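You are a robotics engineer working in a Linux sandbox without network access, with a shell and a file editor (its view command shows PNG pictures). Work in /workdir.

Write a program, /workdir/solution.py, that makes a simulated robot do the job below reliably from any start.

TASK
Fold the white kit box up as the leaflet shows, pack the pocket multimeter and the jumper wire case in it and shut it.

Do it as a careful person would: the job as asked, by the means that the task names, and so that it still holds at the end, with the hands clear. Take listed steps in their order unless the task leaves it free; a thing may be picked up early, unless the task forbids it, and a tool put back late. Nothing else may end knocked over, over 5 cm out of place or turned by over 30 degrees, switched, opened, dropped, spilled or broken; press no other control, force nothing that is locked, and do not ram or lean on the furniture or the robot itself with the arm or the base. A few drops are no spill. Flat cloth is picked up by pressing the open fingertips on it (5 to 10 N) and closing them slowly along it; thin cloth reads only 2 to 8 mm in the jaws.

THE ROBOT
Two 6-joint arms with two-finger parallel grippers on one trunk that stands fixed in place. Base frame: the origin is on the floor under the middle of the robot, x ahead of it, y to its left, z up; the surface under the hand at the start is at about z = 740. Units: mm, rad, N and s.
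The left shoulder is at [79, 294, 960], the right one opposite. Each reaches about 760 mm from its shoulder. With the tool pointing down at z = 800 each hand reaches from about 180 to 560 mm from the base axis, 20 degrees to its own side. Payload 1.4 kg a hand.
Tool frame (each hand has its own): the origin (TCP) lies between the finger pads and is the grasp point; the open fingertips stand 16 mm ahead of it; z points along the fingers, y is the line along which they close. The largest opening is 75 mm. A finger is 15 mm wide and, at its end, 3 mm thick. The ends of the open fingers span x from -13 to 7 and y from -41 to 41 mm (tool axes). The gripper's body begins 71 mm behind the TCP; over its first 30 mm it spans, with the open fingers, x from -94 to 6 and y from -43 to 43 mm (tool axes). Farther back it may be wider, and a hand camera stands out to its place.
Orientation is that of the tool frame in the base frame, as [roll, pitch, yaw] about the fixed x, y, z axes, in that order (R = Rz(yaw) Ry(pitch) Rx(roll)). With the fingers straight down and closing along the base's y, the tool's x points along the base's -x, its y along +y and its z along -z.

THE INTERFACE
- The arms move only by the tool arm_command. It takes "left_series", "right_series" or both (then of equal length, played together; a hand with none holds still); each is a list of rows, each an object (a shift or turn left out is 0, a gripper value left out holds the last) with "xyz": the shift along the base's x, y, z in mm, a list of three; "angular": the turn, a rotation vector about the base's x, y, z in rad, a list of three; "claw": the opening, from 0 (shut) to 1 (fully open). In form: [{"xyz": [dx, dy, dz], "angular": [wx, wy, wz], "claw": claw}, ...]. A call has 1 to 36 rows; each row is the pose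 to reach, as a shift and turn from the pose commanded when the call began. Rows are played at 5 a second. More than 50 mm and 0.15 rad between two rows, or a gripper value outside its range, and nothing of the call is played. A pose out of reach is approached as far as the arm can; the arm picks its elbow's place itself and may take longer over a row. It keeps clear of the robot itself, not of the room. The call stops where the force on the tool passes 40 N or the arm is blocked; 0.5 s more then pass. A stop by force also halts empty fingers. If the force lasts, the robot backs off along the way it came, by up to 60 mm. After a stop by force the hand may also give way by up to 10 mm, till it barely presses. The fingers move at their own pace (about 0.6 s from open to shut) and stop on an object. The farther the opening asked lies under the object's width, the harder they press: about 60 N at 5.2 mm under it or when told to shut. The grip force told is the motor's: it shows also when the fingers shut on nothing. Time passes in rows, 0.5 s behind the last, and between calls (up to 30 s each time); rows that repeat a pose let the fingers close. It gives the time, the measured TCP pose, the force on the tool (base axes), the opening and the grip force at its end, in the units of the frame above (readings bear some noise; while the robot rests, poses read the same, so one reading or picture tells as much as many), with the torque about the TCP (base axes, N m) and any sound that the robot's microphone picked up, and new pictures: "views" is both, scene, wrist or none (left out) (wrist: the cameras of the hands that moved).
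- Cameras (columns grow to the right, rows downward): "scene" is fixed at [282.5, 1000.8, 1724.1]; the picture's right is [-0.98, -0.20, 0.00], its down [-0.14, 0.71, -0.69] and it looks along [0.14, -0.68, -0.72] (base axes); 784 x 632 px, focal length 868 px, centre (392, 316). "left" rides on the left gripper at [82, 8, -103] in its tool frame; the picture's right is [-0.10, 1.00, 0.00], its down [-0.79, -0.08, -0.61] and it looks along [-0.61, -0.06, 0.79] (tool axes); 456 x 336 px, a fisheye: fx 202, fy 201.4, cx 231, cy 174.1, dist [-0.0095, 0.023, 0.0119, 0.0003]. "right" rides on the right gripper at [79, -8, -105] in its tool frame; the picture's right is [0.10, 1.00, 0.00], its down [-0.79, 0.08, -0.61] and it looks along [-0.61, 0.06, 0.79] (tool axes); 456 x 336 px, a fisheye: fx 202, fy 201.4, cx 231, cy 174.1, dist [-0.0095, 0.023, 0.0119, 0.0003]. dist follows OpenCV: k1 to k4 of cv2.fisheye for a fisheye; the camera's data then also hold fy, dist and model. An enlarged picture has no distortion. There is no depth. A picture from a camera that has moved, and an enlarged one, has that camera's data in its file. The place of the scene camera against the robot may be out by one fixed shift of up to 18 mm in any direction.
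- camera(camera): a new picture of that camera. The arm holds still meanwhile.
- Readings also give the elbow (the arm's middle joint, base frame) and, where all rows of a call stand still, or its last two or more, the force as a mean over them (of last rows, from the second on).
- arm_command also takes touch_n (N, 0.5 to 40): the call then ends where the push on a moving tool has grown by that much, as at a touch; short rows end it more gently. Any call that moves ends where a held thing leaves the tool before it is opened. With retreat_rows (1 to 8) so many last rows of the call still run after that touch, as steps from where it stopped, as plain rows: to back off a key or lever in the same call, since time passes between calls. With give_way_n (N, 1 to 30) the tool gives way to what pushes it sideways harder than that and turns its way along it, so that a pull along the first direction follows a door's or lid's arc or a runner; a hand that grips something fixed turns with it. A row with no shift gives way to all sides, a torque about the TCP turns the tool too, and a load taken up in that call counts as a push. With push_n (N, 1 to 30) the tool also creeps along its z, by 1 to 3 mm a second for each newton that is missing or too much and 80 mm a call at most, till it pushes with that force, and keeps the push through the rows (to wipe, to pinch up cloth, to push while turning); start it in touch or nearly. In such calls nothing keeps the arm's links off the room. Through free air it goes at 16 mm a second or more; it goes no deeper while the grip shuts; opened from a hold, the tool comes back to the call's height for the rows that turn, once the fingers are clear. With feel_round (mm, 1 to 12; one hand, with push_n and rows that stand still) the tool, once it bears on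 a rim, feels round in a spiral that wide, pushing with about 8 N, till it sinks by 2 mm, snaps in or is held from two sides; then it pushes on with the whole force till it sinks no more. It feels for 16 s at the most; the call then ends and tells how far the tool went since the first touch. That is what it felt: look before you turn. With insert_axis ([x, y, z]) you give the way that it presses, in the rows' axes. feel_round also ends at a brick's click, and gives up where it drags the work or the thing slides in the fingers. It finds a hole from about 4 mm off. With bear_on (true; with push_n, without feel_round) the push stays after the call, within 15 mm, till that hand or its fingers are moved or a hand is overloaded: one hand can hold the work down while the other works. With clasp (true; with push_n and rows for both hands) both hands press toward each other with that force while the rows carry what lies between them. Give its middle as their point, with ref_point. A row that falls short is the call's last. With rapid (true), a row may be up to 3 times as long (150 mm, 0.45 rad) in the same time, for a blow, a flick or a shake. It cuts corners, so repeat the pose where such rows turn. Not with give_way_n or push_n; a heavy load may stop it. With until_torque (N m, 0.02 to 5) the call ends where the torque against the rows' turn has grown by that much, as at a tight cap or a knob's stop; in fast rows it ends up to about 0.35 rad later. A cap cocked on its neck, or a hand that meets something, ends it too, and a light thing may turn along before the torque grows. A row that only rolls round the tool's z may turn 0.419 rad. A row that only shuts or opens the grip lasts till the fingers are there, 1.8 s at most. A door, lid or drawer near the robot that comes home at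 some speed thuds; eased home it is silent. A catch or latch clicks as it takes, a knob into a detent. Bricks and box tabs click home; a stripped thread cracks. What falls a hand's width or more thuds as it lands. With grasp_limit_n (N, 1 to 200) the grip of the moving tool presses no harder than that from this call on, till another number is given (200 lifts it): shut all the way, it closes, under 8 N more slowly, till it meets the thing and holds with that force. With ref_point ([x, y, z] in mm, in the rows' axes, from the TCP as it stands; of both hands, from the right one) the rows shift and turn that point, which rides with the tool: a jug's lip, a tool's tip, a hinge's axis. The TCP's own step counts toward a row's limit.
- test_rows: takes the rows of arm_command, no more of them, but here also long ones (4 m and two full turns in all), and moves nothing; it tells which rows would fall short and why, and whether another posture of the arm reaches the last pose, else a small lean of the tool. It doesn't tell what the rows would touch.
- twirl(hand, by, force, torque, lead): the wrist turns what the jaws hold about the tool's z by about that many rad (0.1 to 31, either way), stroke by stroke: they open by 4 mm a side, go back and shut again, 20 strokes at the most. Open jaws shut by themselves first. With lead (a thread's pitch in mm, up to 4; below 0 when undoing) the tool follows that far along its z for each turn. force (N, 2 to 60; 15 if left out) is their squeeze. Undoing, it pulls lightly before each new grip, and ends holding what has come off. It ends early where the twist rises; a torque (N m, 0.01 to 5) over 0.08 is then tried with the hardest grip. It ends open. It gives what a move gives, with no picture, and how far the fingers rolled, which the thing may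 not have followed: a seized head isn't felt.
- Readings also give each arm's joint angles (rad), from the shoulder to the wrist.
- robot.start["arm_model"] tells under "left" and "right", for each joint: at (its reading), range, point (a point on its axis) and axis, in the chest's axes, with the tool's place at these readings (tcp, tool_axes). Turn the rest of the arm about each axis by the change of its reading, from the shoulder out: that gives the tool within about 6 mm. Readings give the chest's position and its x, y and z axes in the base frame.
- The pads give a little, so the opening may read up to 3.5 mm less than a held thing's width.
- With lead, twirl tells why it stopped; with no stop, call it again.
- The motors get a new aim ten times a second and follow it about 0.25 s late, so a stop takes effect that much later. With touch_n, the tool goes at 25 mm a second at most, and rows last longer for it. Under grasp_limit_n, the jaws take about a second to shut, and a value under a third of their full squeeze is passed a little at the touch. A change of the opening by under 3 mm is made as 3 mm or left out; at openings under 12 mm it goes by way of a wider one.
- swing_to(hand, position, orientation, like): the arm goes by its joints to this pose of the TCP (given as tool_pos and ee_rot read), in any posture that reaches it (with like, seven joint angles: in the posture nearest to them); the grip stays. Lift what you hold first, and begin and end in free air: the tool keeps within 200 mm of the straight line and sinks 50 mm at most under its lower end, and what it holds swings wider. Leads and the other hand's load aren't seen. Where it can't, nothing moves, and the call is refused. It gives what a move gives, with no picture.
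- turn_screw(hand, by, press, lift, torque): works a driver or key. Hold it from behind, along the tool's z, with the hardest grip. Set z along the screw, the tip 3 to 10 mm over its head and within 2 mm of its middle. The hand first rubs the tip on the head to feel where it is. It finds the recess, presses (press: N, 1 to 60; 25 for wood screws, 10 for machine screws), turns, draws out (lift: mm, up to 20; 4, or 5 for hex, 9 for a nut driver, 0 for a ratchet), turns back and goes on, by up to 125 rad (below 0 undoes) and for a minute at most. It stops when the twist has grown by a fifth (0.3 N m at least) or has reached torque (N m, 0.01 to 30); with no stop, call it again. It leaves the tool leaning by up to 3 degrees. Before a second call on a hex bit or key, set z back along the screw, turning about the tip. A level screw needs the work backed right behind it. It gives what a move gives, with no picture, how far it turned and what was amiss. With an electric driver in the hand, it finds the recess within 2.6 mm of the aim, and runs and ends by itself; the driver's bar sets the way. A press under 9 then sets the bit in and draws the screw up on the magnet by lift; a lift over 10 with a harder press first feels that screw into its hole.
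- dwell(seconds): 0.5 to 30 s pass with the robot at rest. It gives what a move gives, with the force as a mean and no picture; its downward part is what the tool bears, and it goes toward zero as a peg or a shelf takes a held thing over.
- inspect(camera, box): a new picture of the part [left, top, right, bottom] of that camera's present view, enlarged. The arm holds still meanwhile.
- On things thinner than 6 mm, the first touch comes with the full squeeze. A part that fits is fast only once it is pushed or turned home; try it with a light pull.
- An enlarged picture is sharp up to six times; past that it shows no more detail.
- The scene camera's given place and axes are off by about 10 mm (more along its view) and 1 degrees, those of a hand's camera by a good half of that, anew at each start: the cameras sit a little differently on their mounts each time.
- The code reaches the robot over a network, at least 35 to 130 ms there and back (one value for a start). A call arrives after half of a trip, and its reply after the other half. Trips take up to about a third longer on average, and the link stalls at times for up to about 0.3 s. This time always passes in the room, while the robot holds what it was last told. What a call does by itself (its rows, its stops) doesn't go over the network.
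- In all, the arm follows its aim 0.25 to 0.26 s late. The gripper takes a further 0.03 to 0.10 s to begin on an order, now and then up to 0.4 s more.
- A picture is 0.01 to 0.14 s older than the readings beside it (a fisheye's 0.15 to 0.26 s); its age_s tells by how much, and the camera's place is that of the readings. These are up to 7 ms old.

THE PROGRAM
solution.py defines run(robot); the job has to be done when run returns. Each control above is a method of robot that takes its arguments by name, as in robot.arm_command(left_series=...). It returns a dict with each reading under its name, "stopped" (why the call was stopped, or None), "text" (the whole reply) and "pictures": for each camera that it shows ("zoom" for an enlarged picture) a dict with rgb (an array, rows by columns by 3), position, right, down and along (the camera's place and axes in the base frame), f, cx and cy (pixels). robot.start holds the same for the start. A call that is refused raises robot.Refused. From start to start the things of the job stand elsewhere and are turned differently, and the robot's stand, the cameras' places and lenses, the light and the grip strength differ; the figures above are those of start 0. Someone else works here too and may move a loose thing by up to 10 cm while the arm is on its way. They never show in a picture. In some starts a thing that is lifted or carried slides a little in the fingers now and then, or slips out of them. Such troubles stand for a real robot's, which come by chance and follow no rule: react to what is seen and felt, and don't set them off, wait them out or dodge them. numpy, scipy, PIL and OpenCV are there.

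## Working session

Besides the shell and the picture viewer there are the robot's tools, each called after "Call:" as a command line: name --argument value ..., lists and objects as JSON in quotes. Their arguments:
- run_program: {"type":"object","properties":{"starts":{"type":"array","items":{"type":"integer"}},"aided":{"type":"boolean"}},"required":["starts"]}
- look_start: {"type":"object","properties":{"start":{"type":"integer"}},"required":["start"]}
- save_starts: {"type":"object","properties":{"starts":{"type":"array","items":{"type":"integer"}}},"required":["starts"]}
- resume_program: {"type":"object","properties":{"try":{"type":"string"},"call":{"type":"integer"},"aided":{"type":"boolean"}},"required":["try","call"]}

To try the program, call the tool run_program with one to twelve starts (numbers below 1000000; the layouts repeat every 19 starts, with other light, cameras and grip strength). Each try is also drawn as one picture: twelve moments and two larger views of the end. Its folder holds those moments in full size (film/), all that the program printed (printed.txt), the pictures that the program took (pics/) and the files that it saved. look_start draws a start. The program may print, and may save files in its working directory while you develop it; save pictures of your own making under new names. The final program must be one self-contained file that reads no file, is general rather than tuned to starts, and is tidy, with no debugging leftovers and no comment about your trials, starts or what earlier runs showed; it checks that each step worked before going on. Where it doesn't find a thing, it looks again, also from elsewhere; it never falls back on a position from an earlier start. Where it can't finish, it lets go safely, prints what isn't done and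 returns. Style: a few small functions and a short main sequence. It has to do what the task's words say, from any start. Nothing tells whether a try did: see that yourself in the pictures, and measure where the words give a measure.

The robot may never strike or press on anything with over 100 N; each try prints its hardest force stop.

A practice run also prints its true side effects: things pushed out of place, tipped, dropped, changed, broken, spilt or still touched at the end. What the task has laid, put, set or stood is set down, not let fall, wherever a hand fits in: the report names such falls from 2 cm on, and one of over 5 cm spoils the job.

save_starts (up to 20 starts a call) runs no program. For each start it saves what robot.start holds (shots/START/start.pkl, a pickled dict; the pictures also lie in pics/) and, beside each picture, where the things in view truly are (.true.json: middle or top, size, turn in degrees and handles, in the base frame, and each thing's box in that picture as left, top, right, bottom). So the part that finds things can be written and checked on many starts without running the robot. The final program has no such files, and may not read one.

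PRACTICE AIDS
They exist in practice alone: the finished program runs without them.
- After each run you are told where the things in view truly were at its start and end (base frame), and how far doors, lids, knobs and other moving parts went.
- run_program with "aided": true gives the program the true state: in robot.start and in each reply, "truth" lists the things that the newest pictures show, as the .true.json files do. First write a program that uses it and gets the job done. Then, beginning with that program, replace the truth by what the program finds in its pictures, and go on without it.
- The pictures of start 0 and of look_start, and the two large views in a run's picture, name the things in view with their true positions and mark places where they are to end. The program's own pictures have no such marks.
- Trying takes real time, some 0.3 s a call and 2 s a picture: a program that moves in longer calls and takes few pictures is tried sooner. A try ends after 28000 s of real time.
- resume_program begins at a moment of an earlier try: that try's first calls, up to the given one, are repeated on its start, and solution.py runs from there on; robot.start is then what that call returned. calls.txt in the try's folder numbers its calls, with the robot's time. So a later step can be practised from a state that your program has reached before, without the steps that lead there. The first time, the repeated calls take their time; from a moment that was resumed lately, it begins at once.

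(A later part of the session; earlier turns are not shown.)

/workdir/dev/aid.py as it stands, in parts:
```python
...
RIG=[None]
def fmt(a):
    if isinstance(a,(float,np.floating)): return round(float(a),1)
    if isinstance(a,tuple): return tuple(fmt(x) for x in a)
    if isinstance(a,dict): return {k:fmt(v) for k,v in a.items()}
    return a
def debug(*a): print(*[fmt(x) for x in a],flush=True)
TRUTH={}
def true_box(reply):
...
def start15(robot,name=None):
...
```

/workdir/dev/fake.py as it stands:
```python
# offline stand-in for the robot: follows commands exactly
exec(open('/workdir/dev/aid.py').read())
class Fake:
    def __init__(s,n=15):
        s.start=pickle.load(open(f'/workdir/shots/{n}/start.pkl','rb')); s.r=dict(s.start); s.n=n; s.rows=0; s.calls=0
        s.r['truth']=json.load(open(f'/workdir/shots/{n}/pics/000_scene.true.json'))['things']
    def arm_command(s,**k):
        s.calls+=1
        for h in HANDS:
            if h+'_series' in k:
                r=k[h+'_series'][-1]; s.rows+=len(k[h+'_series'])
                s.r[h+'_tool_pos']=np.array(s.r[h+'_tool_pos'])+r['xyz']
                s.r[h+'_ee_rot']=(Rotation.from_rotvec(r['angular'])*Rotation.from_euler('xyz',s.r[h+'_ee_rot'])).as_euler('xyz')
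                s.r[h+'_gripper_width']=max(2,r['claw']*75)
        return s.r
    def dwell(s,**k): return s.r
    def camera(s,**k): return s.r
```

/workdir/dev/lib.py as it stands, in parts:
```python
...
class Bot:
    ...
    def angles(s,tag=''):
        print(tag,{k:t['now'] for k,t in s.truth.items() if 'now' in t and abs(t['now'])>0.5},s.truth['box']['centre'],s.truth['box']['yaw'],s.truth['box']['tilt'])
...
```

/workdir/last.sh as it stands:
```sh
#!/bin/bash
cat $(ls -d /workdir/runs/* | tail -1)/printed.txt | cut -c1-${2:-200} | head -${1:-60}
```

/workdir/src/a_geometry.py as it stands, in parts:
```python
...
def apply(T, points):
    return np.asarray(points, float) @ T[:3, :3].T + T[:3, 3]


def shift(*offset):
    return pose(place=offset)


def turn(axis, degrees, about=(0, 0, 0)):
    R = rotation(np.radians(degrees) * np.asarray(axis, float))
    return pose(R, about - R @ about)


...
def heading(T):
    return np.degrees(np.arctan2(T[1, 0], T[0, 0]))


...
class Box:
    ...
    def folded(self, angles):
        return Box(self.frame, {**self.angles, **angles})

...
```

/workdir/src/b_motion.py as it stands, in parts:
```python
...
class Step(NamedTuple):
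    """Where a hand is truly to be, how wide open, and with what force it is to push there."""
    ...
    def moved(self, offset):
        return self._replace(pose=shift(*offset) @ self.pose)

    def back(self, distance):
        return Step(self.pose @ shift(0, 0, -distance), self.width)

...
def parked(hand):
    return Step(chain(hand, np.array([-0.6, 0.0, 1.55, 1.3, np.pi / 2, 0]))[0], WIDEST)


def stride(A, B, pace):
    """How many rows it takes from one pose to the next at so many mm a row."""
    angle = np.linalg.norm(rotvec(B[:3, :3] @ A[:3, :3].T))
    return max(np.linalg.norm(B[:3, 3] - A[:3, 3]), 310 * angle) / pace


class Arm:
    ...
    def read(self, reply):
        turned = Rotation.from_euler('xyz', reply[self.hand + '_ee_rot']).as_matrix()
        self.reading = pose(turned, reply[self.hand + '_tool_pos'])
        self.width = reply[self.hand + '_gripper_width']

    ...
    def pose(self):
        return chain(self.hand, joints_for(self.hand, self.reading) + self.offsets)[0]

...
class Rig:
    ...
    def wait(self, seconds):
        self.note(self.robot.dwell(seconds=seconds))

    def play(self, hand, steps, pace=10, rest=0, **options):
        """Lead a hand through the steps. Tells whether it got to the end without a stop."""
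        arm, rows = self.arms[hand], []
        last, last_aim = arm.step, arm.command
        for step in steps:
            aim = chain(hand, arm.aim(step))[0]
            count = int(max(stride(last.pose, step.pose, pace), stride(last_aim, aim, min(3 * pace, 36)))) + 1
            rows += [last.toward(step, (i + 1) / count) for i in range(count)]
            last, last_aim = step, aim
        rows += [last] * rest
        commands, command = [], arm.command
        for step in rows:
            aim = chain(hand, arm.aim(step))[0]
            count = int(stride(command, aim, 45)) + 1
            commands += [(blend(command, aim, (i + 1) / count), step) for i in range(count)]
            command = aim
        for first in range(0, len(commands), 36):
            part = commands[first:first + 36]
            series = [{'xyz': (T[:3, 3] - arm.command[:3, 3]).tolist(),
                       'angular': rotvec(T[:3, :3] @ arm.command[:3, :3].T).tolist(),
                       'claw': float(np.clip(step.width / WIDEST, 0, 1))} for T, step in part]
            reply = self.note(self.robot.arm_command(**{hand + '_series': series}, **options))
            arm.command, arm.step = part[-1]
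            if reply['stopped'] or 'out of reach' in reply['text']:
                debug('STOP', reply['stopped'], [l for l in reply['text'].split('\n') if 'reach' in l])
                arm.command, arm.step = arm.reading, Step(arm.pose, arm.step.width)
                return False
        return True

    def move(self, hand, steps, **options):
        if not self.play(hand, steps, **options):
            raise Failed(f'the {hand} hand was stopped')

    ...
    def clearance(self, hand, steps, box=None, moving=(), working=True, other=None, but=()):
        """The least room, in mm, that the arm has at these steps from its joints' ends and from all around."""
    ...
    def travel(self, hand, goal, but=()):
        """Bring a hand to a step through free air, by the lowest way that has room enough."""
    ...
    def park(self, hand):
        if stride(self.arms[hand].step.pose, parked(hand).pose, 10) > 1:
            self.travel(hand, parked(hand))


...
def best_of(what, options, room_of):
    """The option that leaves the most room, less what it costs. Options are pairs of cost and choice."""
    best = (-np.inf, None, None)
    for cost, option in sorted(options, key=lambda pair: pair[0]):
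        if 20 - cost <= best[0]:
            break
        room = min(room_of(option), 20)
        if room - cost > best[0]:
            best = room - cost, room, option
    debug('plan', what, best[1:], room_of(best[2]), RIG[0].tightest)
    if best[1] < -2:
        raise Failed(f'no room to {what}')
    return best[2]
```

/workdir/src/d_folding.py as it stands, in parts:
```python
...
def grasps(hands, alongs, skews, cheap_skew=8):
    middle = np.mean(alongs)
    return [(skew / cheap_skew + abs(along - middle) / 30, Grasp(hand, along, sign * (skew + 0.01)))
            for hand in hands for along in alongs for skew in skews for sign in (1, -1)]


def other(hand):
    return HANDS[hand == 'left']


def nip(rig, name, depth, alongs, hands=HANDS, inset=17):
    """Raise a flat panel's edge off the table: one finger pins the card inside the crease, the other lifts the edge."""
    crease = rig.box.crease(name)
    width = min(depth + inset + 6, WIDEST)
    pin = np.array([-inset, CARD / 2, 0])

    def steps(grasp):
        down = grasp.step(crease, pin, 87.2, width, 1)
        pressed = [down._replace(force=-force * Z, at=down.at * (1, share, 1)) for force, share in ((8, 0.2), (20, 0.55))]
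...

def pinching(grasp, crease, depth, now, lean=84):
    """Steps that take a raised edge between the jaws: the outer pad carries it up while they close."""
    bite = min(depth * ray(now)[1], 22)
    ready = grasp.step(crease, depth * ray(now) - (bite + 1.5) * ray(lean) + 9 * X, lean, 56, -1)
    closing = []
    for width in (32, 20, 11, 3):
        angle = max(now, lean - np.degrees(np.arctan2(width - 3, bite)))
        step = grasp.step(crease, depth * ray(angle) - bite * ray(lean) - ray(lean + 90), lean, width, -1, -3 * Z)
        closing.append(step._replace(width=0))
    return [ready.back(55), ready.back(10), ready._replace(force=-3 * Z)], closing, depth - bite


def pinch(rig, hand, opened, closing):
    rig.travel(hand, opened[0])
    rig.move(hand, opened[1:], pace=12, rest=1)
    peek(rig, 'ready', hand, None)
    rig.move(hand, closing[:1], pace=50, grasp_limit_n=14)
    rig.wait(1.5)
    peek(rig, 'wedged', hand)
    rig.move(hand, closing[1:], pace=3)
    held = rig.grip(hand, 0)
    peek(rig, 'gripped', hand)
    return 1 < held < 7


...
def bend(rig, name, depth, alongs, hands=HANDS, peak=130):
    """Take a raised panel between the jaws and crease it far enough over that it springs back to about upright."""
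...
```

Call:
resume_program --try "022_start15" --call 4 --aided true

```text
start 15: the program crashed; ended at 135 s after 49 calls; force stops 0; side effects: none; picture: runs/024_start15/film.png
truly, at the start (base frame, mm): white kit box middle [408.0, 105.0, 741.0], turned 5.0 degrees; pocket multimeter middle [339.0, -268.0, 751.0], turned -165.0 degrees; white kit box inside top [408.0, 107.0, 743.0], turned 5.0 degrees; jumper wire case middle [467.0, -211.0, 749.0], turned 131.0 degrees; white kit box inner wall middle [421.0, -53.0, 741.0], turned to 0.0 degrees (shut 90.0, open 0.0); white kit box wall top middle [419.0, -26.0, 741.0], turned to -0.0 degrees (shut 90.0, open 0.0); white kit box left front ear middle [297.0, -12.0, 741.0], turned to -0.0 degrees (shut 90.0, open 0.0); white kit box lid flap middle [383.0, 405.0, 741.0], turned to 0.0 degrees (shut 90.0, open 0.0); white kit box front wall middle [417.0, 0.0, 741.0], turned to -0.0 degrees (shut 90.0, open 0.0); white kit box left lid wing middle [281.0, 304.0, 741.0], turned to 0.0 degrees (shut 90.0, open 0.0); white kit box lid middle [391.0, 310.0, 741.0], turned to 0.0 degrees (shut 90.0, open 0.0); white kit box right front ear middle [537.0, 8.0, 741.0], turned to -0.0 degrees (shut 90.0, open 0.0); white kit box left back ear middle [280.0, 200.0, 741.0], turned to 0.0 degrees (shut 90.0, open 0.0); white kit box left side middle [288.0, 95.0, 741.0], turned to 0.0 degrees (shut 90.0, open 0.0); white kit box right lid wing middle [501.0, 322.0, 741.0], turned to 0.0 degrees (shut 90.0, open 0.0); white kit box back wall middle [399.0, 210.0, 741.0], turned to -0.0 degrees (shut 90.0, open 0.0)
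truly, at the end (base frame, mm): white kit box middle [423.0, 104.0, 741.0], turned 5.0 degrees; pocket multimeter middle [339.0, -268.0, 751.0], turned -165.0 degrees; white kit box inside top [422.0, 105.0, 743.0], turned 5.0 degrees; jumper wire case middle [467.0, -211.0, 749.0], turned 131.0 degrees; white kit box right side middle [542.0, 115.0, 746.0], turned to 11.5 degrees (shut 90.0, open 0.0); white kit box back wall middle [413.0, 208.0, 742.0], turned to 0.1 degrees (shut 90.0, open 0.0); white kit box right lid wing middle [513.0, 321.0, 742.0], turned to 0.7 degrees (shut 90.0, open 0.0); white kit box right front ear middle [552.0, 8.0, 746.0], turned to 0.1 degrees (shut 90.0, open 0.0); white kit box lid middle [404.0, 308.0, 742.0], turned to -0.2 degrees (shut 90.0, open 0.0); white kit box front wall middle [432.0, -1.0, 742.0], turned to 0.3 degrees (shut 90.0, open 0.0); leaflet middle [732.0, 170.0, 873.0], turned -79.0 degrees; white kit box left back ear middle [311.0, 198.0, 764.0], turned to 0.0 degrees (shut 90.0, open 0.0); white kit box left side middle [320.0, 94.0, 764.0], turned to 74.1 degrees (shut 90.0, open 0.0); white kit box wall top middle [435.0, -28.0, 742.0], turned to -0.0 degrees (shut 90.0, open 0.0); white kit box inner wall middle [437.0, -54.0, 742.0], turned to -0.0 degrees (shut 90.0, open 0.0); white kit box left front ear middle [330.0, -13.0, 764.0], turned to 0.1 degrees (shut 90.0, open 0.0)
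truly, parts that move: white kit box inner wall turns from 90 (shut) to 0 (open) degrees: 0 at the start, 0 to 0 on the way, -0 at the end; white kit box wall top turns from 90 (shut) to 0 (open) degrees: -0 at the start, -0 to -0 on the way, -0 at the end; white kit box left front ear turns from 90 (shut) to 0 (open) degrees: -0 at the start, -0 to 0.1 on the way, 0.1 at the end; white kit box lid flap turns from 90 (shut) to 0 (open) degrees: 0 at the start, 0 to 0 on the way, 0 at the end; white kit box front wall turns from 90 (shut) to 0 (open) degrees: -0 at the start, -0 to 0.3 on the way, 0.3 at the end; white kit box left lid wing turns from 90 (shut) to 0 (open) degrees: 0 at the start, 0 to 0.2 on the way, 0.2 at the end; white kit box lid turns from 90 (shut) to 0 (open) degrees: 0 at the start, -0.2 to 0 on the way, -0.2 at the end; white kit box right front ear turns from 90 (shut) to 0 (open) degrees: -0 at the start, -0 to 0.1 on the way, 0.1 at the end
4 left side
[43.9] shut 407,105,4.8 ls=10| l [-86.2 -1.2 -0.3][-148.1 -1.3 -2.1] e[-2.3 -1.1 -2.4][-0.4 1.1 0. ] w61.9 F[-1 0 22]
[46.3] rocked 407,105,4.8 ls=10| l [-85.4 -0.4 0.1][-147. -0.4 2.1] e[-4.9 -0.4 -2.5][-0. 0.8 0.1] w61.6 F[-1 0 20]
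[54.5] rocked 411,106,5.3 ls=39| l [-99. -0.5 1.1][-136.5 -0. 22.9] e[-5.8 -0.9 -6.4][-0.2 1.2 -0.1] w43.4 F[-2 0 19]
[56.6] nipped 411,106,5.3 ls=19
plan bend the left side (20, ('left', 0, -15.0)) 26.8 joints
[60.4] ready 411,106,5.3 ls=19| l [-95.1 4.3 6.1][-151.1 4.5 0.5] e[-2.5 4.2 0.3][ 0.8 0.2 -0.1] w56.2 F[0 0 9]
[63.8] wedged 411,105,5.3 ls=21| l [-110. 4.9 6.7][-141.3 5. 3.5] e[-2.3 4.3 -0.2][ 1.2 0.2 -0.1] w31.4 F[-1 1 6]
[69.2] gripped 422,105,5.5 rs=1 ls=80| l [-103.3 4.9 34.7][-105.3 4.9 34.5] e[5.3 2.2 1.1][ 0.9 -1.8 0.7] w2.1 F[0 1 1]
[80.8] peak 422,104,5.7 rs=1 ls=127| l [-79.3 7. 28. ][-80.8 7. 29.1] e[5.9 3.3 2.9][ 1.2 -2.3 -0.6] w1.9 F[0 1 4]
[87.2] bent 421,103,5.2 rs=1 ls=75
plan raise the right side (17.0, ('left', -50, -0.0)) 17.0 joints
[104.7] shut 421,103,5.2 rs=1 ls=75| l [86.2 53.7 -2.9][143.9 53.2 -5.6] e[ 0.5 3.2 -5.5][ 0.7 -0.1 -0.5] w57.8 F[ 0 0 20]
[107.1] rocked 421,103,5.2 rs=1 ls=75| l [85.9 51.9 -2.8][143.2 51.2 -1.4] e[ 3.4 1.6 -5.6][-0. -0.5 -0.6] w57.4 F[ 2 1 20]
[115.2] rocked 422,103,5.1 rs=4 ls=74| l [84.8 55.4 -2.9][84.8 55.4 -2.9] e[-20.4 5.1 -20.5][ 1.7 4.3 -1.1] w0.0 F[-1 1 19]
[118.1] nipped 422,103,5.1 rs=4 ls=74
plan raise the right side (17.2, ('left', -50, -0.0)) 17.2 joints
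[128.4] shut 422,103,5.1 rs=4 ls=74| l [88.1 53.3 -3.1][145. 52.9 -5.8] e[ 2. 2.8 -5.7][ 0.7 -0.1 -0.5] w57.0 F[ 0 0 21]
[130.8] rocked 422,103,5.1 rs=4 ls=74| l [87.6 51.7 -2.6][144.2 51.4 -0.8] e[ 4.6 1.6 -5.3][-0.1 -0.8 -0.3] w56.6 F[ 3 0 19]
STOP stopped in row 15 (left hand): the arm was blocked (hand on something outside); the commanded pose is now the measured one []
Traceback (most recent call last):
  File "solution.py", line 6, in run
    ok=nip(rig,name,47,(-50,-25,0,25,50)); see(rig,'nipped')
  File "/workdir/src/d_folding.py", line 57, in nip
    rig.move(hand, rocked[2:], pace=12)
    ~~~~~~~~^^^^^^^^^^^^^^^^^^^^^^^^^^^
  File "/workdir/src/b_motion.py", line 107, in move
    raise Failed(f'the {hand} hand was stopped')
<run_path>.Failed: the left hand was stopped
```

```bash
cd /workdir && cp src/d_folding.py dev/old_nip.py && python - <<'EOF'
s=open('src/d_folding.py').read()
i=s.index('def nip(');j=s.index('def pinching(')
s=s[:i]+'''def pointing(azimuth, tilt, roll):
    """Tool axes: the fingers point down, with the wrist tilted toward the azimuth."""
    return (turn(ray(azimuth + 90), tilt) @ turn(Z, azimuth + roll) @ turn(Y, 180))[:3, :3]


def touching(axes, point, toward, width=0, force=0):
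    """The step in which the shut fingertips, coming along `toward`, touch a face at the point and push on it."""
    corners = np.array([(x, y, 16) for x in (-8, 5) for y in (-3, 3)])
    reach = corners @ axes.T @ toward
    tip = corners[reach > reach.max() - 1].mean(0)
    return Step(pose(axes, point - axes @ tip), width, force * toward, tip)


def holds(rig, hand, point, force=18):
    """Ways for a hand to press the base down at a point, leaning out of the other hand's way."""
    away = heading(rig.box.frame) + 90 * SIDE[hand]
    place = apply(rig.box.frame, (*point, CARD))
    return [((45 - tilt) / 2 + abs(swing) / 15, touching(pointing(away + swing, tilt, roll), place, -Z, force=force))
            for swing in (0, -25, 25) for tilt in (45, 35, 25) for roll in (90, -90, 45, -45, 135, -135)]


def hold(rig, hand, point):
    step = best_of('hold the box', holds(rig, hand, point), lambda s: rig.clearance(hand, [s, s.lifted(60)]))
    rig.travel(hand, step.lifted(60))
    rig.move(hand, [step.lifted(8), step.lifted(0), step], pace=12, grasp_limit_n=200)


def let_go(rig, hand):
    step = rig.arms[hand].step
    rig.move(hand, [step.lifted(0), step.lifted(60)], pace=20)


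def levering(grasp, crease, depth, now, peak, lean, stiffness=310, width=55):
    """Steps in which the outer pad comes against a panel's edge at the table and pushes it round the crease."""
    bite = min(depth * ray(now)[1], 16)
    firm = 7 if bite < 8 else 3

    def at(angle):
        tip = depth * ray(angle) + 1.5 * ray(angle - 90) - bite * ray(max(lean, angle))
        turning = stiffness * np.radians(angle - max(now, angle / 2)) / (depth - bite)
        force = turning * ray(angle + 90) - firm * np.clip((lean - angle) / 40, 0, 1) * ray(angle)
        return grasp.step(crease, tip, lean, width, -1, crease[:3, :3] @ force)

    start = at(now)
    outside = Step(start.pose, width, at=start.at).moved(9 * crease[:3, 0])
    down = -3 * Z if bite < 16 else 0 * Z
    coming = [outside.lifted(55), outside.lifted(8), outside._replace(force=down), start._replace(force=start.force + down)]
    return coming, [at(angle) for angle in np.linspace(now, peak, 2 + int((peak - now) / 10))]


def lever(rig, hand, name, depth, peak, alongs):
    crease, now = rig.box.crease(name), rig.box.angles[name]
    options = [(cost + (lean - 80) / 2, (grasp, lean)) for cost, grasp in grasps([hand], alongs, (0, 12, 24), 3)
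               for lean in (80, 85)]
    grasp, lean = best_of('fold the ' + name, options, lambda o: rig.clearance(
        hand, sum(levering(o[0], crease, depth, now, peak, o[1]), [])[::2], moving=[name]))
    coming, arc = levering(grasp, crease, depth, now, peak, lean)
    rig.travel(hand, coming[0])
    rig.move(hand, coming[1:], pace=10, rest=1)
    peek(rig, 'at edge', hand, None)
    rig.move(hand, arc, pace=4 if now < 10 else 7)
    rig.wait(5)
    peek(rig, 'peak', hand)
    back = [step for step in arc[::-1][:len(arc) // 2 + 2]]
    free = Step(back[-1].pose, back[-1].width).moved(8 * crease[:3, 0])
    rig.move(hand, back + [free, free.lifted(55)], pace=14)


'''+s[j:]
open('src/d_folding.py','w').write(s)
s=open('src/b_motion.py').read()
s=s.replace('''    def back(self, distance):''','''    def lifted(self, height):
        return Step(shift(0, 0, height) @ self.pose, self.width, at=self.at)

    def back(self, distance):''')
s=s.replace("debug('plan', what, best[1:], room_of(best[2]), RIG[0].tightest)","debug('plan', what, describe(best[2]), room_of(best[2]), RIG[0].tightest)")
open('src/b_motion.py','w').write(s)
s=open('dev/aid.py').read()
s=s.replace("TRUTH={}",'''def describe(o):
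    if isinstance(o,Step): return f"z{np.round(o.pose[:3,2],2).tolist()} x{np.round(o.pose[:3,0],2).tolist()}"
    if isinstance(o,tuple): return ' '.join(str(describe(x)) for x in o)
    return fmt(o)
TRUTH={}''')
open('dev/aid.py','w').write(s)
EOF
cat > solution.py <<'EOF'
exec(open('/workdir/dev/aid.py').read())
def run(robot):
    rig=start15(robot,'parked')
    hold(rig,'right',(0,-35)); peek(rig,'held','right')
    s=rig.arms['right'].step
    rig.move('right',[s._replace(force=s.force+(-7,0,0)),s.moved((-30,0,0))._replace(force=s.force+(-7,0,0)),s.moved((-30,0,0))],pace=8); peek(rig,'dragged','right'); see(rig)
    for name in ('left side','right side'):
        for k in range(4):
            now=rig.box.angles[name]
            if now>72: break
            lever(rig,'left',name,47,38 if now<10 else 138,(25,40,55)); see(rig,'-->')
            if robot.__class__.__name__=='Fake': rig.box=rig.box.folded({name:20 if now<10 else 80})
    save(rig,'sides')
EOF
cat > fk.py <<'EOF'
exec(open('/workdir/dev/fake.py').read())
import time
src=open('/workdir/solution.py').read().split('\n',1)[1]; exec(src)
def save(*a): pass
_see=see
def peek(*a,**k): pass
def see(rig,tag=''):
    if rig.box is None: rig.box=true_box(rig.robot.camera())
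robot=Fake(); t=time.time(); run(robot); print(robot.calls,robot.rows,time.time()-t)
EOF
python fk.py
```

```text
plan hold the box z[-0.06, 0.7, -0.71] x[-1.0, -0.08, -0.0] 43.9 base
plan fold the left side left 40 -0.0 80 30.7 arm
plan fold the left side left 40 -12.0 80 20.9 arm
plan fold the right side left 25 24.0 85 6.7 arm
plan fold the right side left 25 24.0 85 -1.0 arm
19 230 0.4560387134552002
```

```bash
cd /workdir && cat > solution.py <<'EOF'
exec(open('/workdir/dev/aid.py').read())
def run(robot):
    rig=start15(robot,'parked')
    hold(rig,'right',(0,-35)); peek(rig,'held','right')
    s=rig.arms['right'].step
    rig.move('right',[s._replace(force=s.force+(-7,0,0)),s.moved((-30,0,0))._replace(force=s.force+(-7,0,0)),s.moved((-30,0,0))],pace=8); peek(rig,'dragged','right'); see(rig)
    for name,p in (('left side',(20,-45)),('right side',(-25,-50))):
        let_go(rig,'right'); rig.park('left'); hold(rig,'right',p); see(rig,'held')
        for k in range(4):
            now=rig.box.angles[name]
            if now>72: break
            lever(rig,'left',name,47,38 if now<10 else 138,(25,40,55)); see(rig,'-->')
            if robot.__class__.__name__=='Fake': rig.box=rig.box.folded({name:20 if now<10 else 80})
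    save(rig,'sides')
EOF
python fk.py
```

```text
plan hold the box z[-0.06, 0.7, -0.71] x[-1.0, -0.08, -0.0] 43.9 base
plan hold the box z[-0.06, 0.7, -0.71] x[-1.0, -0.08, -0.0] 43.9 base
plan fold the left side left 40 -0.0 80 43.0 arm
plan fold the left side left 40 -0.0 80 30.0 arm
plan hold the box z[-0.06, 0.7, -0.71] x[-1.0, -0.08, -0.0] 43.9 front wall
plan fold the right side left 25 24.0 85 5.3 arm
plan fold the right side left 25 24.0 85 2.4 arm
26 310 0.5097568035125732
```

Call:
resume_program --try "022_start15" --call 4 --aided true

```text
start 15: the program crashed; ended at 33 s after 13 calls; force stops 1, the hardest at 40 N; side effects: none; picture: runs/025_start15/film.png
truly, at the start (base frame, mm): white kit box middle [408.0, 105.0, 741.0], turned 5.0 degrees; pocket multimeter middle [339.0, -268.0, 751.0], turned -165.0 degrees; white kit box inside top [408.0, 107.0, 743.0], turned 5.0 degrees; jumper wire case middle [467.0, -211.0, 749.0], turned 131.0 degrees; white kit box inner wall middle [421.0, -53.0, 741.0], turned to 0.0 degrees (shut 90.0, open 0.0); white kit box wall top middle [419.0, -26.0, 741.0], turned to -0.0 degrees (shut 90.0, open 0.0); white kit box left front ear middle [297.0, -12.0, 741.0], turned to -0.0 degrees (shut 90.0, open 0.0); white kit box lid flap middle [383.0, 405.0, 741.0], turned to 0.0 degrees (shut 90.0, open 0.0); white kit box front wall middle [417.0, 0.0, 741.0], turned to -0.0 degrees (shut 90.0, open 0.0); white kit box left lid wing middle [281.0, 304.0, 741.0], turned to 0.0 degrees (shut 90.0, open 0.0); white kit box lid middle [391.0, 310.0, 741.0], turned to 0.0 degrees (shut 90.0, open 0.0); white kit box right front ear middle [537.0, 8.0, 741.0], turned to -0.0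 degrees (shut 90.0, open 0.0); white kit box left back ear middle [280.0, 200.0, 741.0], turned to 0.0 degrees (shut 90.0, open 0.0); white kit box left side middle [288.0, 95.0, 741.0], turned to 0.0 degrees (shut 90.0, open 0.0); white kit box right lid wing middle [501.0, 322.0, 741.0], turned to 0.0 degrees (shut 90.0, open 0.0); white kit box back wall middle [399.0, 210.0, 741.0], turned to -0.0 degrees (shut 90.0, open 0.0)
truly, at the end (base frame, mm): white kit box middle [407.0, 106.0, 741.0], turned 5.0 degrees; pocket multimeter middle [339.0, -268.0, 751.0], turned -165.0 degrees; white kit box inside top [407.0, 107.0, 743.0], turned 5.0 degrees; jumper wire case middle [467.0, -211.0, 749.0], turned 131.0 degrees; white kit box left side middle [287.0, 96.0, 742.0], turned to 0.0 degrees (shut 90.0, open 0.0); white kit box front wall middle [415.0, 1.0, 742.0], turned to 0.0 degrees (shut 90.0, open 0.0); white kit box left back ear middle [279.0, 200.0, 742.0], turned to 0.0 degrees (shut 90.0, open 0.0); white kit box wall top middle [417.0, -26.0, 742.0], turned to -0.0 degrees (shut 90.0, open 0.0); white kit box inner wall middle [420.0, -53.0, 742.0], turned to -0.0 degrees (shut 90.0, open 0.0); white kit box right side middle [527.0, 115.0, 742.0], turned to 0.0 degrees (shut 90.0, open 0.0); white kit box right front ear middle [535.0, 8.0, 742.0], turned to 0.0 degrees (shut 90.0, open 0.0); white kit box left front ear middle [296.0, -11.0, 742.0], turned to 0.0 degrees (shut 90.0, open 0.0); white kit box back wall middle [398.0, 210.0, 742.0], turned to 0.0 degrees (shut 90.0, open 0.0); white kit box left lid wing middle [280.0, 304.0, 742.0], turned to 0.0 degrees (shut 90.0, open 0.0); white kit box right back ear middle [518.0, 220.0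, 742.0], turned to 0.0 degrees (shut 90.0, open 0.0); white kit box lid middle [390.0, 310.0, 742.0], turned to -0.0 degrees (shut 90.0, open 0.0)
truly, parts that move: white kit box inner wall turns from 90 (shut) to 0 (open) degrees: 0 at the start, 0 to 0 on the way, -0 at the end; white kit box wall top turns from 90 (shut) to 0 (open) degrees: -0 at the start, -0 to -0 on the way, -0 at the end; white kit box left front ear turns from 90 (shut) to 0 (open) degrees: -0 at the start, -0 to -0 on the way, 0 at the end; white kit box lid flap turns from 90 (shut) to 0 (open) degrees: 0 at the start, 0 to 0 on the way, 0 at the end; white kit box front wall turns from 90 (shut) to 0 (open) degrees: -0 at the start, -0 to -0 on the way, 0 at the end; white kit box left lid wing turns from 90 (shut) to 0 (open) degrees: 0 at the start, 0 to 0 on the way, 0 at the end; white kit box lid turns from 90 (shut) to 0 (open) degrees: 0 at the start, 0 to 0 on the way, -0 at the end; white kit box right front ear turns from 90 (shut) to 0 (open) degrees: -0 at the start, -0 to -0 on the way, 0 at the end
[7.2] start 408,105,4.7 
plan hold the box z[-0.06, 0.7, -0.71] x[-1.0, -0.08, -0.0] 43.9 base
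[16.1] held 408,105,4.7 | r [-10. -39.2 -5.6][-10. -39.2 -5.6] e[ -3.5 -6.3 -10.5][-1.3 0.7 -0.3] w0.0 F[ 1 1 17]
[18.7] dragged 408,105,4.8 | r [-14.1 -36.2 -4.4][-14.1 -36.2 -4.4] e[20.7 -5.9 -8.9][-1.3 -4.2 -2.7] w0.0 F[ 3 0 16]
[18.7]  408,105,4.8 
plan hold the box z[-0.06, 0.7, -0.71] x[-1.0, -0.08, -0.0] 43.9 base
[24.9] held 407,106,4.6 
plan fold the left side left 40 -0.0 80 44.1 arm
STOP stopped in row 8 (left hand): the force on the tool passed its limit at 40 N (the readings are from after the stop); the commanded pose is now the measured one []
Traceback (most recent call last):
  File "solution.py", line 12, in run
    lever(rig,'left',name,47,38 if now<10 else 138,(25,40,55)); see(rig,'-->')
    ~~~~~^^^^^^^^^^^^^^^^^^^^^^^^^^^^^^^^^^^^^^^^^^^^^^^^^^^^^
  File "/workdir/src/d_folding.py", line 92, in lever
    rig.move(hand, coming[1:], pace=10, rest=1)
    ~~~~~~~~^^^^^^^^^^^^^^^^^^^^^^^^^^^^^^^^^^^
  File "/workdir/src/b_motion.py", line 110, in move
    raise Failed(f'the {hand} hand was stopped')
<run_path>.Failed: the left hand was stopped
```

```bash
cd /workdir && python - <<'EOF'
s=open('src/b_motion.py').read()
s=s.replace("stride(last_aim, aim, min(3 * pace, 36))","stride(last_aim, aim, pace)")
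open('src/b_motion.py','w').write(s)
s=open('src/d_folding.py').read()
s=s.replace('''    rig.move(hand, [step.lifted(8), step.lifted(0), step], pace=12, grasp_limit_n=200)
''','''    rig.move(hand, [step.lifted(10)], pace=20, grasp_limit_n=200)
    rig.move(hand, [step._replace(force=step.force / 8)], pace=4)
    rig.move(hand, [step], pace=16)
''').replace('''    rig.move(hand, coming[1:], pace=10, rest=1)
    peek(rig, 'at edge', hand, None)
    rig.move(hand, arc, pace=4 if now < 10 else 7)
''','''    rig.move(hand, coming[1:2], pace=20)
    rig.move(hand, coming[2:], pace=4, rest=1)
    peek(rig, 'at edge', hand, None)
    rig.move(hand, arc, pace=4 if now < 10 else 8)
''')
open('src/d_folding.py','w').write(s)
s=open('solution.py').read()
s=s.replace("[s._replace(force=s.force+(-7,0,0)),s.moved((-30,0,0))._replace(force=s.force+(-7,0,0)),s.moved((-30,0,0))],pace=8); peek(rig,'dragged','right'); see(rig)","[s._replace(force=(-10,0,-12)),s.moved((-30,0,0))._replace(force=(-10,0,-12))],pace=8); peek(rig,'dragged','right'); see(rig)").replace("force=(-10,0,-12)","force=np.array([-10,0,-12.])")
open('solution.py','w').write(s)
EOF
```

```text
(no output)
```

Call:
resume_program --try "022_start15" --call 4 --aided true

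```text
start 15: the program ran to its end; ended at 207 s after 87 calls; force stops 0; side effects: kit box is still touched; picture: runs/026_start15/film.png
truly, at the start (base frame, mm): white kit box middle [408.0, 105.0, 741.0], turned 5.0 degrees; pocket multimeter middle [339.0, -268.0, 751.0], turned -165.0 degrees; white kit box inside top [408.0, 107.0, 743.0], turned 5.0 degrees; jumper wire case middle [467.0, -211.0, 749.0], turned 131.0 degrees; white kit box inner wall middle [421.0, -53.0, 741.0], turned to 0.0 degrees (shut 90.0, open 0.0); white kit box wall top middle [419.0, -26.0, 741.0], turned to -0.0 degrees (shut 90.0, open 0.0); white kit box left front ear middle [297.0, -12.0, 741.0], turned to -0.0 degrees (shut 90.0, open 0.0); white kit box lid flap middle [383.0, 405.0, 741.0], turned to 0.0 degrees (shut 90.0, open 0.0); white kit box front wall middle [417.0, 0.0, 741.0], turned to -0.0 degrees (shut 90.0, open 0.0); white kit box left lid wing middle [281.0, 304.0, 741.0], turned to 0.0 degrees (shut 90.0, open 0.0); white kit box lid middle [391.0, 310.0, 741.0], turned to 0.0 degrees (shut 90.0, open 0.0); white kit box right front ear middle [537.0, 8.0, 741.0], turned to -0.0 degrees (shut 90.0, open 0.0); white kit box left back ear middle [280.0, 200.0, 741.0], turned to 0.0 degrees (shut 90.0, open 0.0); white kit box left side middle [288.0, 95.0, 741.0], turned to 0.0 degrees (shut 90.0, open 0.0); white kit box right lid wing middle [501.0, 322.0, 741.0], turned to 0.0 degrees (shut 90.0, open 0.0); white kit box back wall middle [399.0, 210.0, 741.0], turned to -0.0 degrees (shut 90.0, open 0.0)
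truly, at the end (base frame, mm): white kit box middle [400.0, 105.0, 741.0], turned 4.0 degrees; pocket multimeter middle [339.0, -268.0, 751.0], turned -165.0 degrees; white kit box inside top [399.0, 107.0, 743.0], turned 4.0 degrees; jumper wire case middle [467.0, -211.0, 749.0], turned 131.0 degrees; white kit box front wall middle [407.0, 0.0, 742.0], turned to 0.2 degrees (shut 90.0, open 0.0); white kit box wall top middle [409.0, -26.0, 742.0], turned to -0.0 degrees (shut 90.0, open 0.0); white kit box right side middle [519.0, 114.0, 742.0], turned to 1.4 degrees (shut 90.0, open 0.0); white kit box left front ear middle [288.0, -11.0, 742.0], turned to 0.0 degrees (shut 90.0, open 0.0); white kit box inner wall middle [411.0, -53.0, 742.0], turned to -0.0 degrees (shut 90.0, open 0.0); white kit box left side middle [280.0, 96.0, 741.0], turned to 0.0 degrees (shut 90.0, open 0.0); white kit box right front ear middle [527.0, 7.0, 742.0], turned to 0.0 degrees (shut 90.0, open 0.0); white kit box right back ear middle [512.0, 219.0, 742.0], turned to 0.0 degrees (shut 90.0, open 0.0); white kit box back wall middle [392.0, 210.0, 741.0], turned to 0.0 degrees (shut 90.0, open 0.0); white kit box left back ear middle [272.0, 201.0, 742.0], turned to 0.1 degrees (shut 90.0, open 0.0); leaflet middle [732.0, 170.0, 873.0], turned -79.0 degrees; white kit box right lid wing middle [494.0, 321.0, 742.0], turned to 0.0 degrees (shut 90.0, open 0.0)
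truly, parts that move: white kit box inner wall turns from 90 (shut) to 0 (open) degrees: 0 at the start, 0 to 0 on the way, -0 at the end; white kit box wall top turns from 90 (shut) to 0 (open) degrees: -0 at the start, -0 to -0 on the way, -0 at the end; white kit box left front ear turns from 90 (shut) to 0 (open) degrees: -0 at the start, -0 to -0 on the way, 0 at the end; white kit box lid flap turns from 90 (shut) to 0 (open) degrees: 0 at the start, 0 to 0 on the way, 0 at the end; white kit box front wall turns from 90 (shut) to 0 (open) degrees: -0 at the start, -0 to 0.2 on the way, 0.2 at the end; white kit box left lid wing turns from 90 (shut) to 0 (open) degrees: 0 at the start, 0 to 0.2 on the way, 0.2 at the end; white kit box lid turns from 90 (shut) to 0 (open) degrees: 0 at the start, 0 to 0 on the way, -0 at the end; white kit box right front ear turns from 90 (shut) to 0 (open) degrees: -0 at the start, -0 to -0 on the way, 0 at the end
.3 | l [-87.4 38.3 10.6][-142.2 38.2 0.5] e[ 1.5 -1.6 0.8][-0.6 -0.5 -0. ] w55.7 F[-7 0 2]
[50.6] peak 401,104,4.1 | l [-45.6 25.3 49.2][-97.9 24.4 32.2] e[ 33.5 -13.9 6.6][-2.7 -8. 0.1] w55.0 F[ 0 0 -1]
[53.7] --> 401,104,4.1 
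plan fold the left side left 40 -0.0 80 43.5 arm
[60.0] at edge 401,104,4.1 | l [-87.3 38.1 10.8][-142. 38. 0.4] e[ 1.6 -1.9 0.8][-0.2 -0.8 0. ] w55.7 F[-8 0 2]
[68.1] peak 401,105,4.0 | l [-44.3 23.8 51.1][-96.5 22.8 33.8] e[ 35.6 -15.4 8.1][-3.2 -8.3 0.2] w55.0 F[ 0 -1 0]
[71.2] --> 401,105,4.0 
plan fold the left side left 40 -0.0 80 43.8 arm
[77.4] at edge 401,105,4.0 | l [-87.4 38.6 10.6][-142.2 38.4 0.2] e[ 1.5 -1.4 0.6][-0.2 -0.7 0.1] w55.7 F[-6 0 2]
[85.6] peak 402,105,3.8 | l [-43.9 23.9 51. ][-96.1 23. 33.8] e[ 35.5 -15.3 8.1][-3. -8.2 0.1] w55.0 F[0 0 0]
[88.6] --> 402,105,3.8 
plan fold the left side left 40 -0.0 80 44.2 arm
[94.9] at edge 402,105,3.8 | l [-87.1 38.1 10.9][-141.9 37.8 0.5] e[ 1.8 -1.9 0.9][-0.6 -0.8 0.2] w55.7 F[-8 0 3]
[103.0] peak 402,105,3.8 | l [-44.3 23.1 51.3][-96.5 22.2 34. ] e[ 35.4 -16.3 8.3][-3.1 -8.3 0. ] w55.0 F[ 0 0 -1]
[106.1] --> 402,105,3.8 
plan hold the box z[-0.05, 0.71, -0.71] x[-1.0, -0.07, -0.0] 43.9 front wall
[120.5] held 402,105,3.8 
plan fold the right side left 25 24.0 85 5.3 arm
[133.8] at edge 402,105,3.8 | l [136.9 -22.9 -1.9][ 81.5 -23. 4.3] e[-6.6 1.8 -1.2][0.6 1.4 0. ] w55.7 F[6 1 4]
[142.4] peak 402,105,3.8 rs=12| l [135.9 -22.4 9.6][ 80.3 -22.4 14.2] e[ 0.5 2.5 -19.7][ 0.8 -0.3 -0.1] w55.8 F[10 1 -2]
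[145.8] --> 402,105,3.8 rs=1
plan fold the right side left 25 24.0 85 5.1 arm
[153.9] at edge 402,105,3.8 rs=1| l [136.8 -24.4 -1.6][ 81.4 -24.4 4.4] e[-6.7 0.6 -1.1][0.1 1.2 0. ] w55.7 F[6 1 4]
[162.5] peak 401,105,3.8 rs=12| l [135.9 -24. 8.6][ 80.3 -23.8 13.8] e[ 0.4 1.1 -19.4][ 0.4 0.4 -0.1] w55.8 F[ 9 1 -2]
[166.0] --> 401,105,3.8 rs=1
plan fold the right side left 25 24.0 85 4.6 arm
[174.1] at edge 401,105,3.8 rs=1| l [137. -24.9 -1.8][ 81.8 -24.9 4.5] e[-6.3 0. -1.1][0.3 1.5 0. ] w55.5 F[7 1 4]
[182.6] peak 400,105,4.0 rs=12| l [135.8 -25.2 8. ][ 80.2 -24.7 13. ] e[ 0.5 0.7 -20.2][ 0.2 0.1 -0.3] w55.8 F[ 9 0 -2]
[186.1] --> 400,105,4.0 rs=1
plan fold the right side left 25 24.0 85 4.6 arm
[194.2] at edge 400,105,4.0 rs=1| l [136.8 -23.2 -1.5][ 81.4 -23.3 4.6] e[-6.6 1.7 -0.9][0.3 1.4 0.1] w55.7 F[7 0 4]
[202.8] peak 400,105,4.3 rs=13| l [135.5 -23.3 9.1][ 79.9 -22.8 14.1] e[ 0.1 2.2 -18.9][ 0.3 0.1 -0.2] w55.8 F[ 8 1 -2]
[206.2] --> 400,105,4.3 rs=1
CHECKPOINT sides
```

```bash
cd /workdir && ./last.sh 9
```

```text
[7.2] start 408,105,4.7 
plan hold the box z[-0.06, 0.7, -0.71] x[-1.0, -0.08, -0.0] 43.9 base
[18.4] held 408,105,4.7 | r [-12.2 -36.8 -5.3][-12.2 -36.8 -5.3] e[ -5.6 -3.7 -10.2][-1.6 1. -0. ] w0.0 F[ 1 0 19]
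[21.9] dragged 401,104,4.3 | r [-53.8 -33.4 -2.2][-53.8 -33.4 -2.2] e[-23.7 -3.1 -7.7][-0.5 5.1 1.5] w0.0 F[ 8 1 11]
[21.9]  401,104,4.3 
plan hold the box z[-0.05, 0.71, -0.71] x[-1.0, -0.07, -0.0] 43.9 base
[30.8] held 401,104,4.3 
plan fold the left side left 40 -0.0 80 43.0 arm
[42.5] at edge 401,104,4.3 | l [-87.4 38.3 10.6][-142.2 38.2 0.5] e[ 1.5 -1.6 0.8][-0.6 -0.5 -0. ] w55.7 F[-7 0 2]
```

```bash
cd /workdir && cp src/d_folding.py dev/old_lever.py && python - <<'EOF'
s=open('src/d_folding.py').read()
i=s.index('def levering(');j=s.index('def pinching(')
s=s[:i]+'''def nip(rig, name, depth, alongs, hands=HANDS, inset=16):
    """Raise a flat panel's edge off the table: one finger pins the card inside the crease, the other lifts the edge."""
    crease = rig.box.crease(name)
    width = min(depth + inset + 7, WIDEST)
    pin = np.array([-inset, CARD / 2, 0])

    def steps(grasp):
        down = grasp.step(crease, pin, 87.2, width, 1)
        pressed = [down._replace(force=-force * Z, at=down.at * (1, share, 1)) for force, share in ((3, 0), (20, 0.55))]
        rocked = [grasp.step(crease, pin, lean, width - 8, 1, -20 * Z) for lean in (88, 91, 100, 110, 119)]
        return [down.lifted(50), down.lifted(10)] + pressed + rocked

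    grasp = best_of('raise the ' + name, grasps(hands, alongs, (0, 12, 24), 2), lambda g: rig.clearance(
        g.hand, steps(g), other=parked(other(g.hand))))
    hand, (above, near, touching, pressing, *rocked) = grasp.hand, steps(grasp)
    rig.park(other(hand))
    rig.travel(hand, above)
    rig.move(hand, [near], pace=20)
    rig.move(hand, [touching], pace=4)
    rig.move(hand, [pressing], pace=14)
    rig.move(hand, [pressing._replace(width=0)], grasp_limit_n=10)
    for step, pace in zip(rocked, (3, 3, 9, 9, 7)):
        if not rig.play(hand, [step._replace(width=0)], pace=pace) or rig.arms[hand].width < depth - 15:
            break
    else:
        rig.wait(5)
    peek(rig, 'rocked', hand)
    last = rig.arms[hand].step._replace(width=min(rig.arms[hand].width + 8, WIDEST))
    rig.play(hand, [last], grasp_limit_n=200)
    rig.move(hand, [last.lifted(0), last.lifted(50)], pace=20)


'''+s[j:]
s=s.replace('''    rig.move(hand, opened[1:], pace=12, rest=1)
    peek(rig, 'ready', hand, None)
''','''    rig.move(hand, opened[1:2], pace=20)
    rig.move(hand, opened[2:], pace=4)
''').replace("    peek(rig, 'wedged', hand)\n","").replace("rig.move(hand, closing[1:], pace=3)","rig.move(hand, closing[1:], pace=4)")
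open('src/d_folding.py','w').write(s)
EOF
cat > solution.py <<'EOF'
exec(open('/workdir/dev/aid.py').read())
def run(robot):
    rig=start15(robot,'parked')
    for name in ('right side','left side'):
        for k in range(4):
            nip(rig,name,47,(-50,-25,0,25,50)); see(rig,'nipped')
            if robot.__class__.__name__=='Fake': rig.box=rig.box.folded({name:20})
            if rig.box.angles[name]>14: break
        bend(rig,name,47,(-50,-25,0,25,50)); see(rig,'bent')
    save(rig,'sides')
EOF
python fk.py
```

```text
plan raise the right side left -50 0.0 38.9 joints
plan bend the right side left 0 15.0 19.2 joints
plan raise the left side left 0 -0.0 56.2 joints
plan bend the left side left 0 -15.0 28.4 joints
36 205 0.37874460220336914
```

Call:
resume_program --try "022_start15" --call 4 --aided true

```text
start 15: the program crashed; ended at 122 s after 62 calls; force stops 2, the hardest at 40 N; side effects: none; picture: runs/027_start15/film.png
truly, at the start (base frame, mm): white kit box middle [408.0, 105.0, 741.0], turned 5.0 degrees; pocket multimeter middle [339.0, -268.0, 751.0], turned -165.0 degrees; white kit box inside top [408.0, 107.0, 743.0], turned 5.0 degrees; jumper wire case middle [467.0, -211.0, 749.0], turned 131.0 degrees; white kit box inner wall middle [421.0, -53.0, 741.0], turned to 0.0 degrees (shut 90.0, open 0.0); white kit box wall top middle [419.0, -26.0, 741.0], turned to -0.0 degrees (shut 90.0, open 0.0); white kit box left front ear middle [297.0, -12.0, 741.0], turned to -0.0 degrees (shut 90.0, open 0.0); white kit box lid flap middle [383.0, 405.0, 741.0], turned to 0.0 degrees (shut 90.0, open 0.0); white kit box front wall middle [417.0, 0.0, 741.0], turned to -0.0 degrees (shut 90.0, open 0.0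); white kit box left lid wing middle [281.0, 304.0, 741.0], turned to 0.0 degrees (shut 90.0, open 0.0); white kit box lid middle [391.0, 310.0, 741.0], turned to 0.0 degrees (shut 90.0, open 0.0); white kit box right front ear middle [537.0, 8.0, 741.0], turned to -0.0 degrees (shut 90.0, open 0.0); white kit box left back ear middle [280.0, 200.0, 741.0], turned to 0.0 degrees (shut 90.0, open 0.0); white kit box left side middle [288.0, 95.0, 741.0], turned to 0.0 degrees (shut 90.0, open 0.0); white kit box right lid wing middle [501.0, 322.0, 741.0], turned to 0.0 degrees (shut 90.0, open 0.0); white kit box back wall middle [399.0, 210.0, 741.0], turned to -0.0 degrees (shut 90.0, open 0.0)
truly, at the end (base frame, mm): white kit box middle [407.0, 102.0, 741.0], turned 4.0 degrees; pocket multimeter middle [339.0, -268.0, 751.0], turned -165.0 degrees; white kit box inside top [407.0, 104.0, 743.0], turned 4.0 degrees; jumper wire case middle [467.0, -211.0, 749.0], turned 131.0 degrees; white kit box left side middle [287.0, 94.0, 745.0], turned to 9.2 degrees (shut 90.0, open 0.0); white kit box left front ear middle [295.0, -13.0, 745.0], turned to 0.1 degrees (shut 90.0, open 0.0); white kit box left back ear middle [280.0, 198.0, 745.0], turned to 0.1 degrees (shut 90.0, open 0.0); white kit box front wall middle [414.0, -3.0, 742.0], turned to 0.3 degrees (shut 90.0, open 0.0); white kit box back wall middle [399.0, 207.0, 742.0], turned to 0.0 degrees (shut 90.0, open 0.0); white kit box wall top middle [416.0, -30.0, 742.0], turned to -0.0 degrees (shut 90.0, open 0.0); white kit box inner wall middle [418.0, -56.0, 742.0], turned to -0.0 degrees (shut 90.0, open 0.0); white kit box left lid wing middle [282.0, 302.0, 742.0], turned to 0.4 degrees (shut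 90.0, open 0.0); white kit box right side middle [509.0, 109.0, 764.0], turned to 75.7 degrees (shut 90.0, open 0.0); white kit box lid middle [392.0, 307.0, 742.0], turned to -0.0 degrees (shut 90.0, open 0.0); white kit box right front ear middle [516.0, 2.0, 764.0], turned to 0.0 degrees (shut 90.0, open 0.0); white kit box right back ear middle [501.0, 214.0, 764.0], turned to 0.1 degrees (shut 90.0, open 0.0)
truly, parts that move: white kit box inner wall turns from 90 (shut) to 0 (open) degrees: 0 at the start, 0 to 0 on the way, -0 at the end; white kit box wall top turns from 90 (shut) to 0 (open) degrees: -0 at the start, -0 to -0 on the way, -0 at the end; white kit box left front ear turns from 90 (shut) to 0 (open) degrees: -0 at the start, -0 to 0.1 on the way, 0.1 at the end; white kit box lid flap turns from 90 (shut) to 0 (open) degrees: 0 at the start, 0 to 0 on the way, 0 at the end; white kit box front wall turns from 90 (shut) to 0 (open) degrees: -0 at the start, -0 to 0.4 on the way, 0.3 at the end; white kit box left lid wing turns from 90 (shut) to 0 (open) degrees: 0 at the start, 0 to 0.4 on the way, 0.4 at the end; white kit box lid turns from 90 (shut) to 0 (open) degrees: 0 at the start, -0.1 to 0 on the way, -0 at the end; white kit box right front ear turns from 90 (shut) to 0 (open) degrees: -0 at the start, -0 to -0 on the way, 0 at the end
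[7.2] start 408,105,4.7 
plan raise the right side left -50 0.0 38.9 joints
[38.5] rocked 410,105,4.8 rs=39| l [126.9 49.3 22.8][78.5 49.2 -2.6] e[-3.2 -0.4 -7.7][-0.5 1.3 0. ] w54.7 F[ 1 0 21]
[42.0] nipped 410,105,4.8 rs=18
plan bend the right side left -25 15.0 36.7 joints
[54.8] gripped 386,106,4.1 rs=78| l [105. 28.7 33. ][102.7 28.7 33.4] e[-17.7 4.5 -0.8][1. 4. 0.3] w2.4 F[3 0 5]
[66.5] peak 407,103,3.9 rs=129| l [75.6 29.6 27.4][74.1 29.6 26.2] e[-2.8 1.2 0.6][0. 0.8 0.2] w1.9 F[-2 0 4]
[72.9] bent 408,103,4.1 rs=76
plan raise the left side left 0 -0.0 55.6 joints
[94.9] rocked 407,102,3.9 rs=76 ls=8| l [-89.6 -2. 1.1][-89.6 -2. 1.1] e[ 16. -2. -16.4][-1.6 -3.7 -1.7] w0.0 F[ 1 2 16]
[97.6] nipped 407,102,3.9 rs=76 ls=8
plan raise the left side left 0 -0.0 55.8 joints
STOP stopped in row 6 (left hand): the force on the tool passed its limit at 40 N (the readings are from after the stop); the commanded pose is now the measured one []
[114.2] rocked 407,102,4.0 rs=76 ls=9| l [-90.9 2.6 5. ][-143.8 2.2 14.8] e[0. 0. 0.][0. 0. 0.] w53.8 F[1 0 0]
[116.6] nipped 407,102,4.0 rs=76 ls=9
plan raise the left side left 0 -0.0 55.6 left side
STOP stopped in row 1 (left hand): the force on the tool passed its limit at 40 N (the readings are from after the stop); the commanded pose is now the measured one []
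Traceback (most recent call last):
  File "solution.py", line 6, in run
    nip(rig,name,47,(-50,-25,0,25,50)); see(rig,'nipped')
    ~~~^^^^^^^^^^^^^^^^^^^^^^^^^^^^^^^
  File "/workdir/src/d_folding.py", line 88, in nip
    rig.move(hand, [pressing._replace(width=0)], grasp_limit_n=10)
    ~~~~~~~~^^^^^^^^^^^^^^^^^^^^^^^^^^^^^^^^^^^^^^^^^^^^^^^^^^^^^^
  File "/workdir/src/b_motion.py", line 110, in move
    raise Failed(f'the {hand} hand was stopped')
<run_path>.Failed: the left hand was stopped
```

```bash
cd /workdir && python - <<'EOF'
s=open('src/d_folding.py').read()
i=s.index("    rig.move(hand, [touching], pace=4)");j=s.index("def pinching(")
s=s[:i]+'''    stages = [(touching, 4), (pressing, 14), (pressing._replace(width=0), 14)]
    stages += [(step._replace(width=0), pace) for step, pace in zip(rocked, (3, 3, 9, 9, 7))]
    arm = rig.arms[hand]
    held = all(rig.play(hand, [step], pace=pace, grasp_limit_n=8) and arm.width > depth - 15 for step, pace in stages)
    if held:
        rig.wait(5)
    peek(rig, 'rocked', hand)
    last = arm.step._replace(width=min(arm.width + 8, WIDEST))
    rig.play(hand, [last], grasp_limit_n=200)
    rig.move(hand, [last.lifted(0), last.lifted(50)], pace=20)
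    return held


'''+s[j:]
s=s.replace("(20, 0.55)","(16, 0.5)").replace("1, -20 * Z)","1, -16 * Z)")
open('src/d_folding.py','w').write(s)
EOF
cat > solution.py <<'EOF'
exec(open('/workdir/dev/aid.py').read())
def run(robot):
    rig=start15(robot,'parked')
    for name in ('right side','left side'):
        for k in range(5):
            nip(rig,name,47,(-50,-25,0,25,50)); see(rig,'nipped')
            if robot.__class__.__name__=='Fake': rig.box=rig.box.folded({name:20})
            if rig.box.angles[name]>14: break
        bend(rig,name,47,(-50,-25,0,25,50)); see(rig,'bent')
    save(rig,'sides')
EOF
python fk.py | tail -1
```

```text
34 195 0.37053513526916504
```

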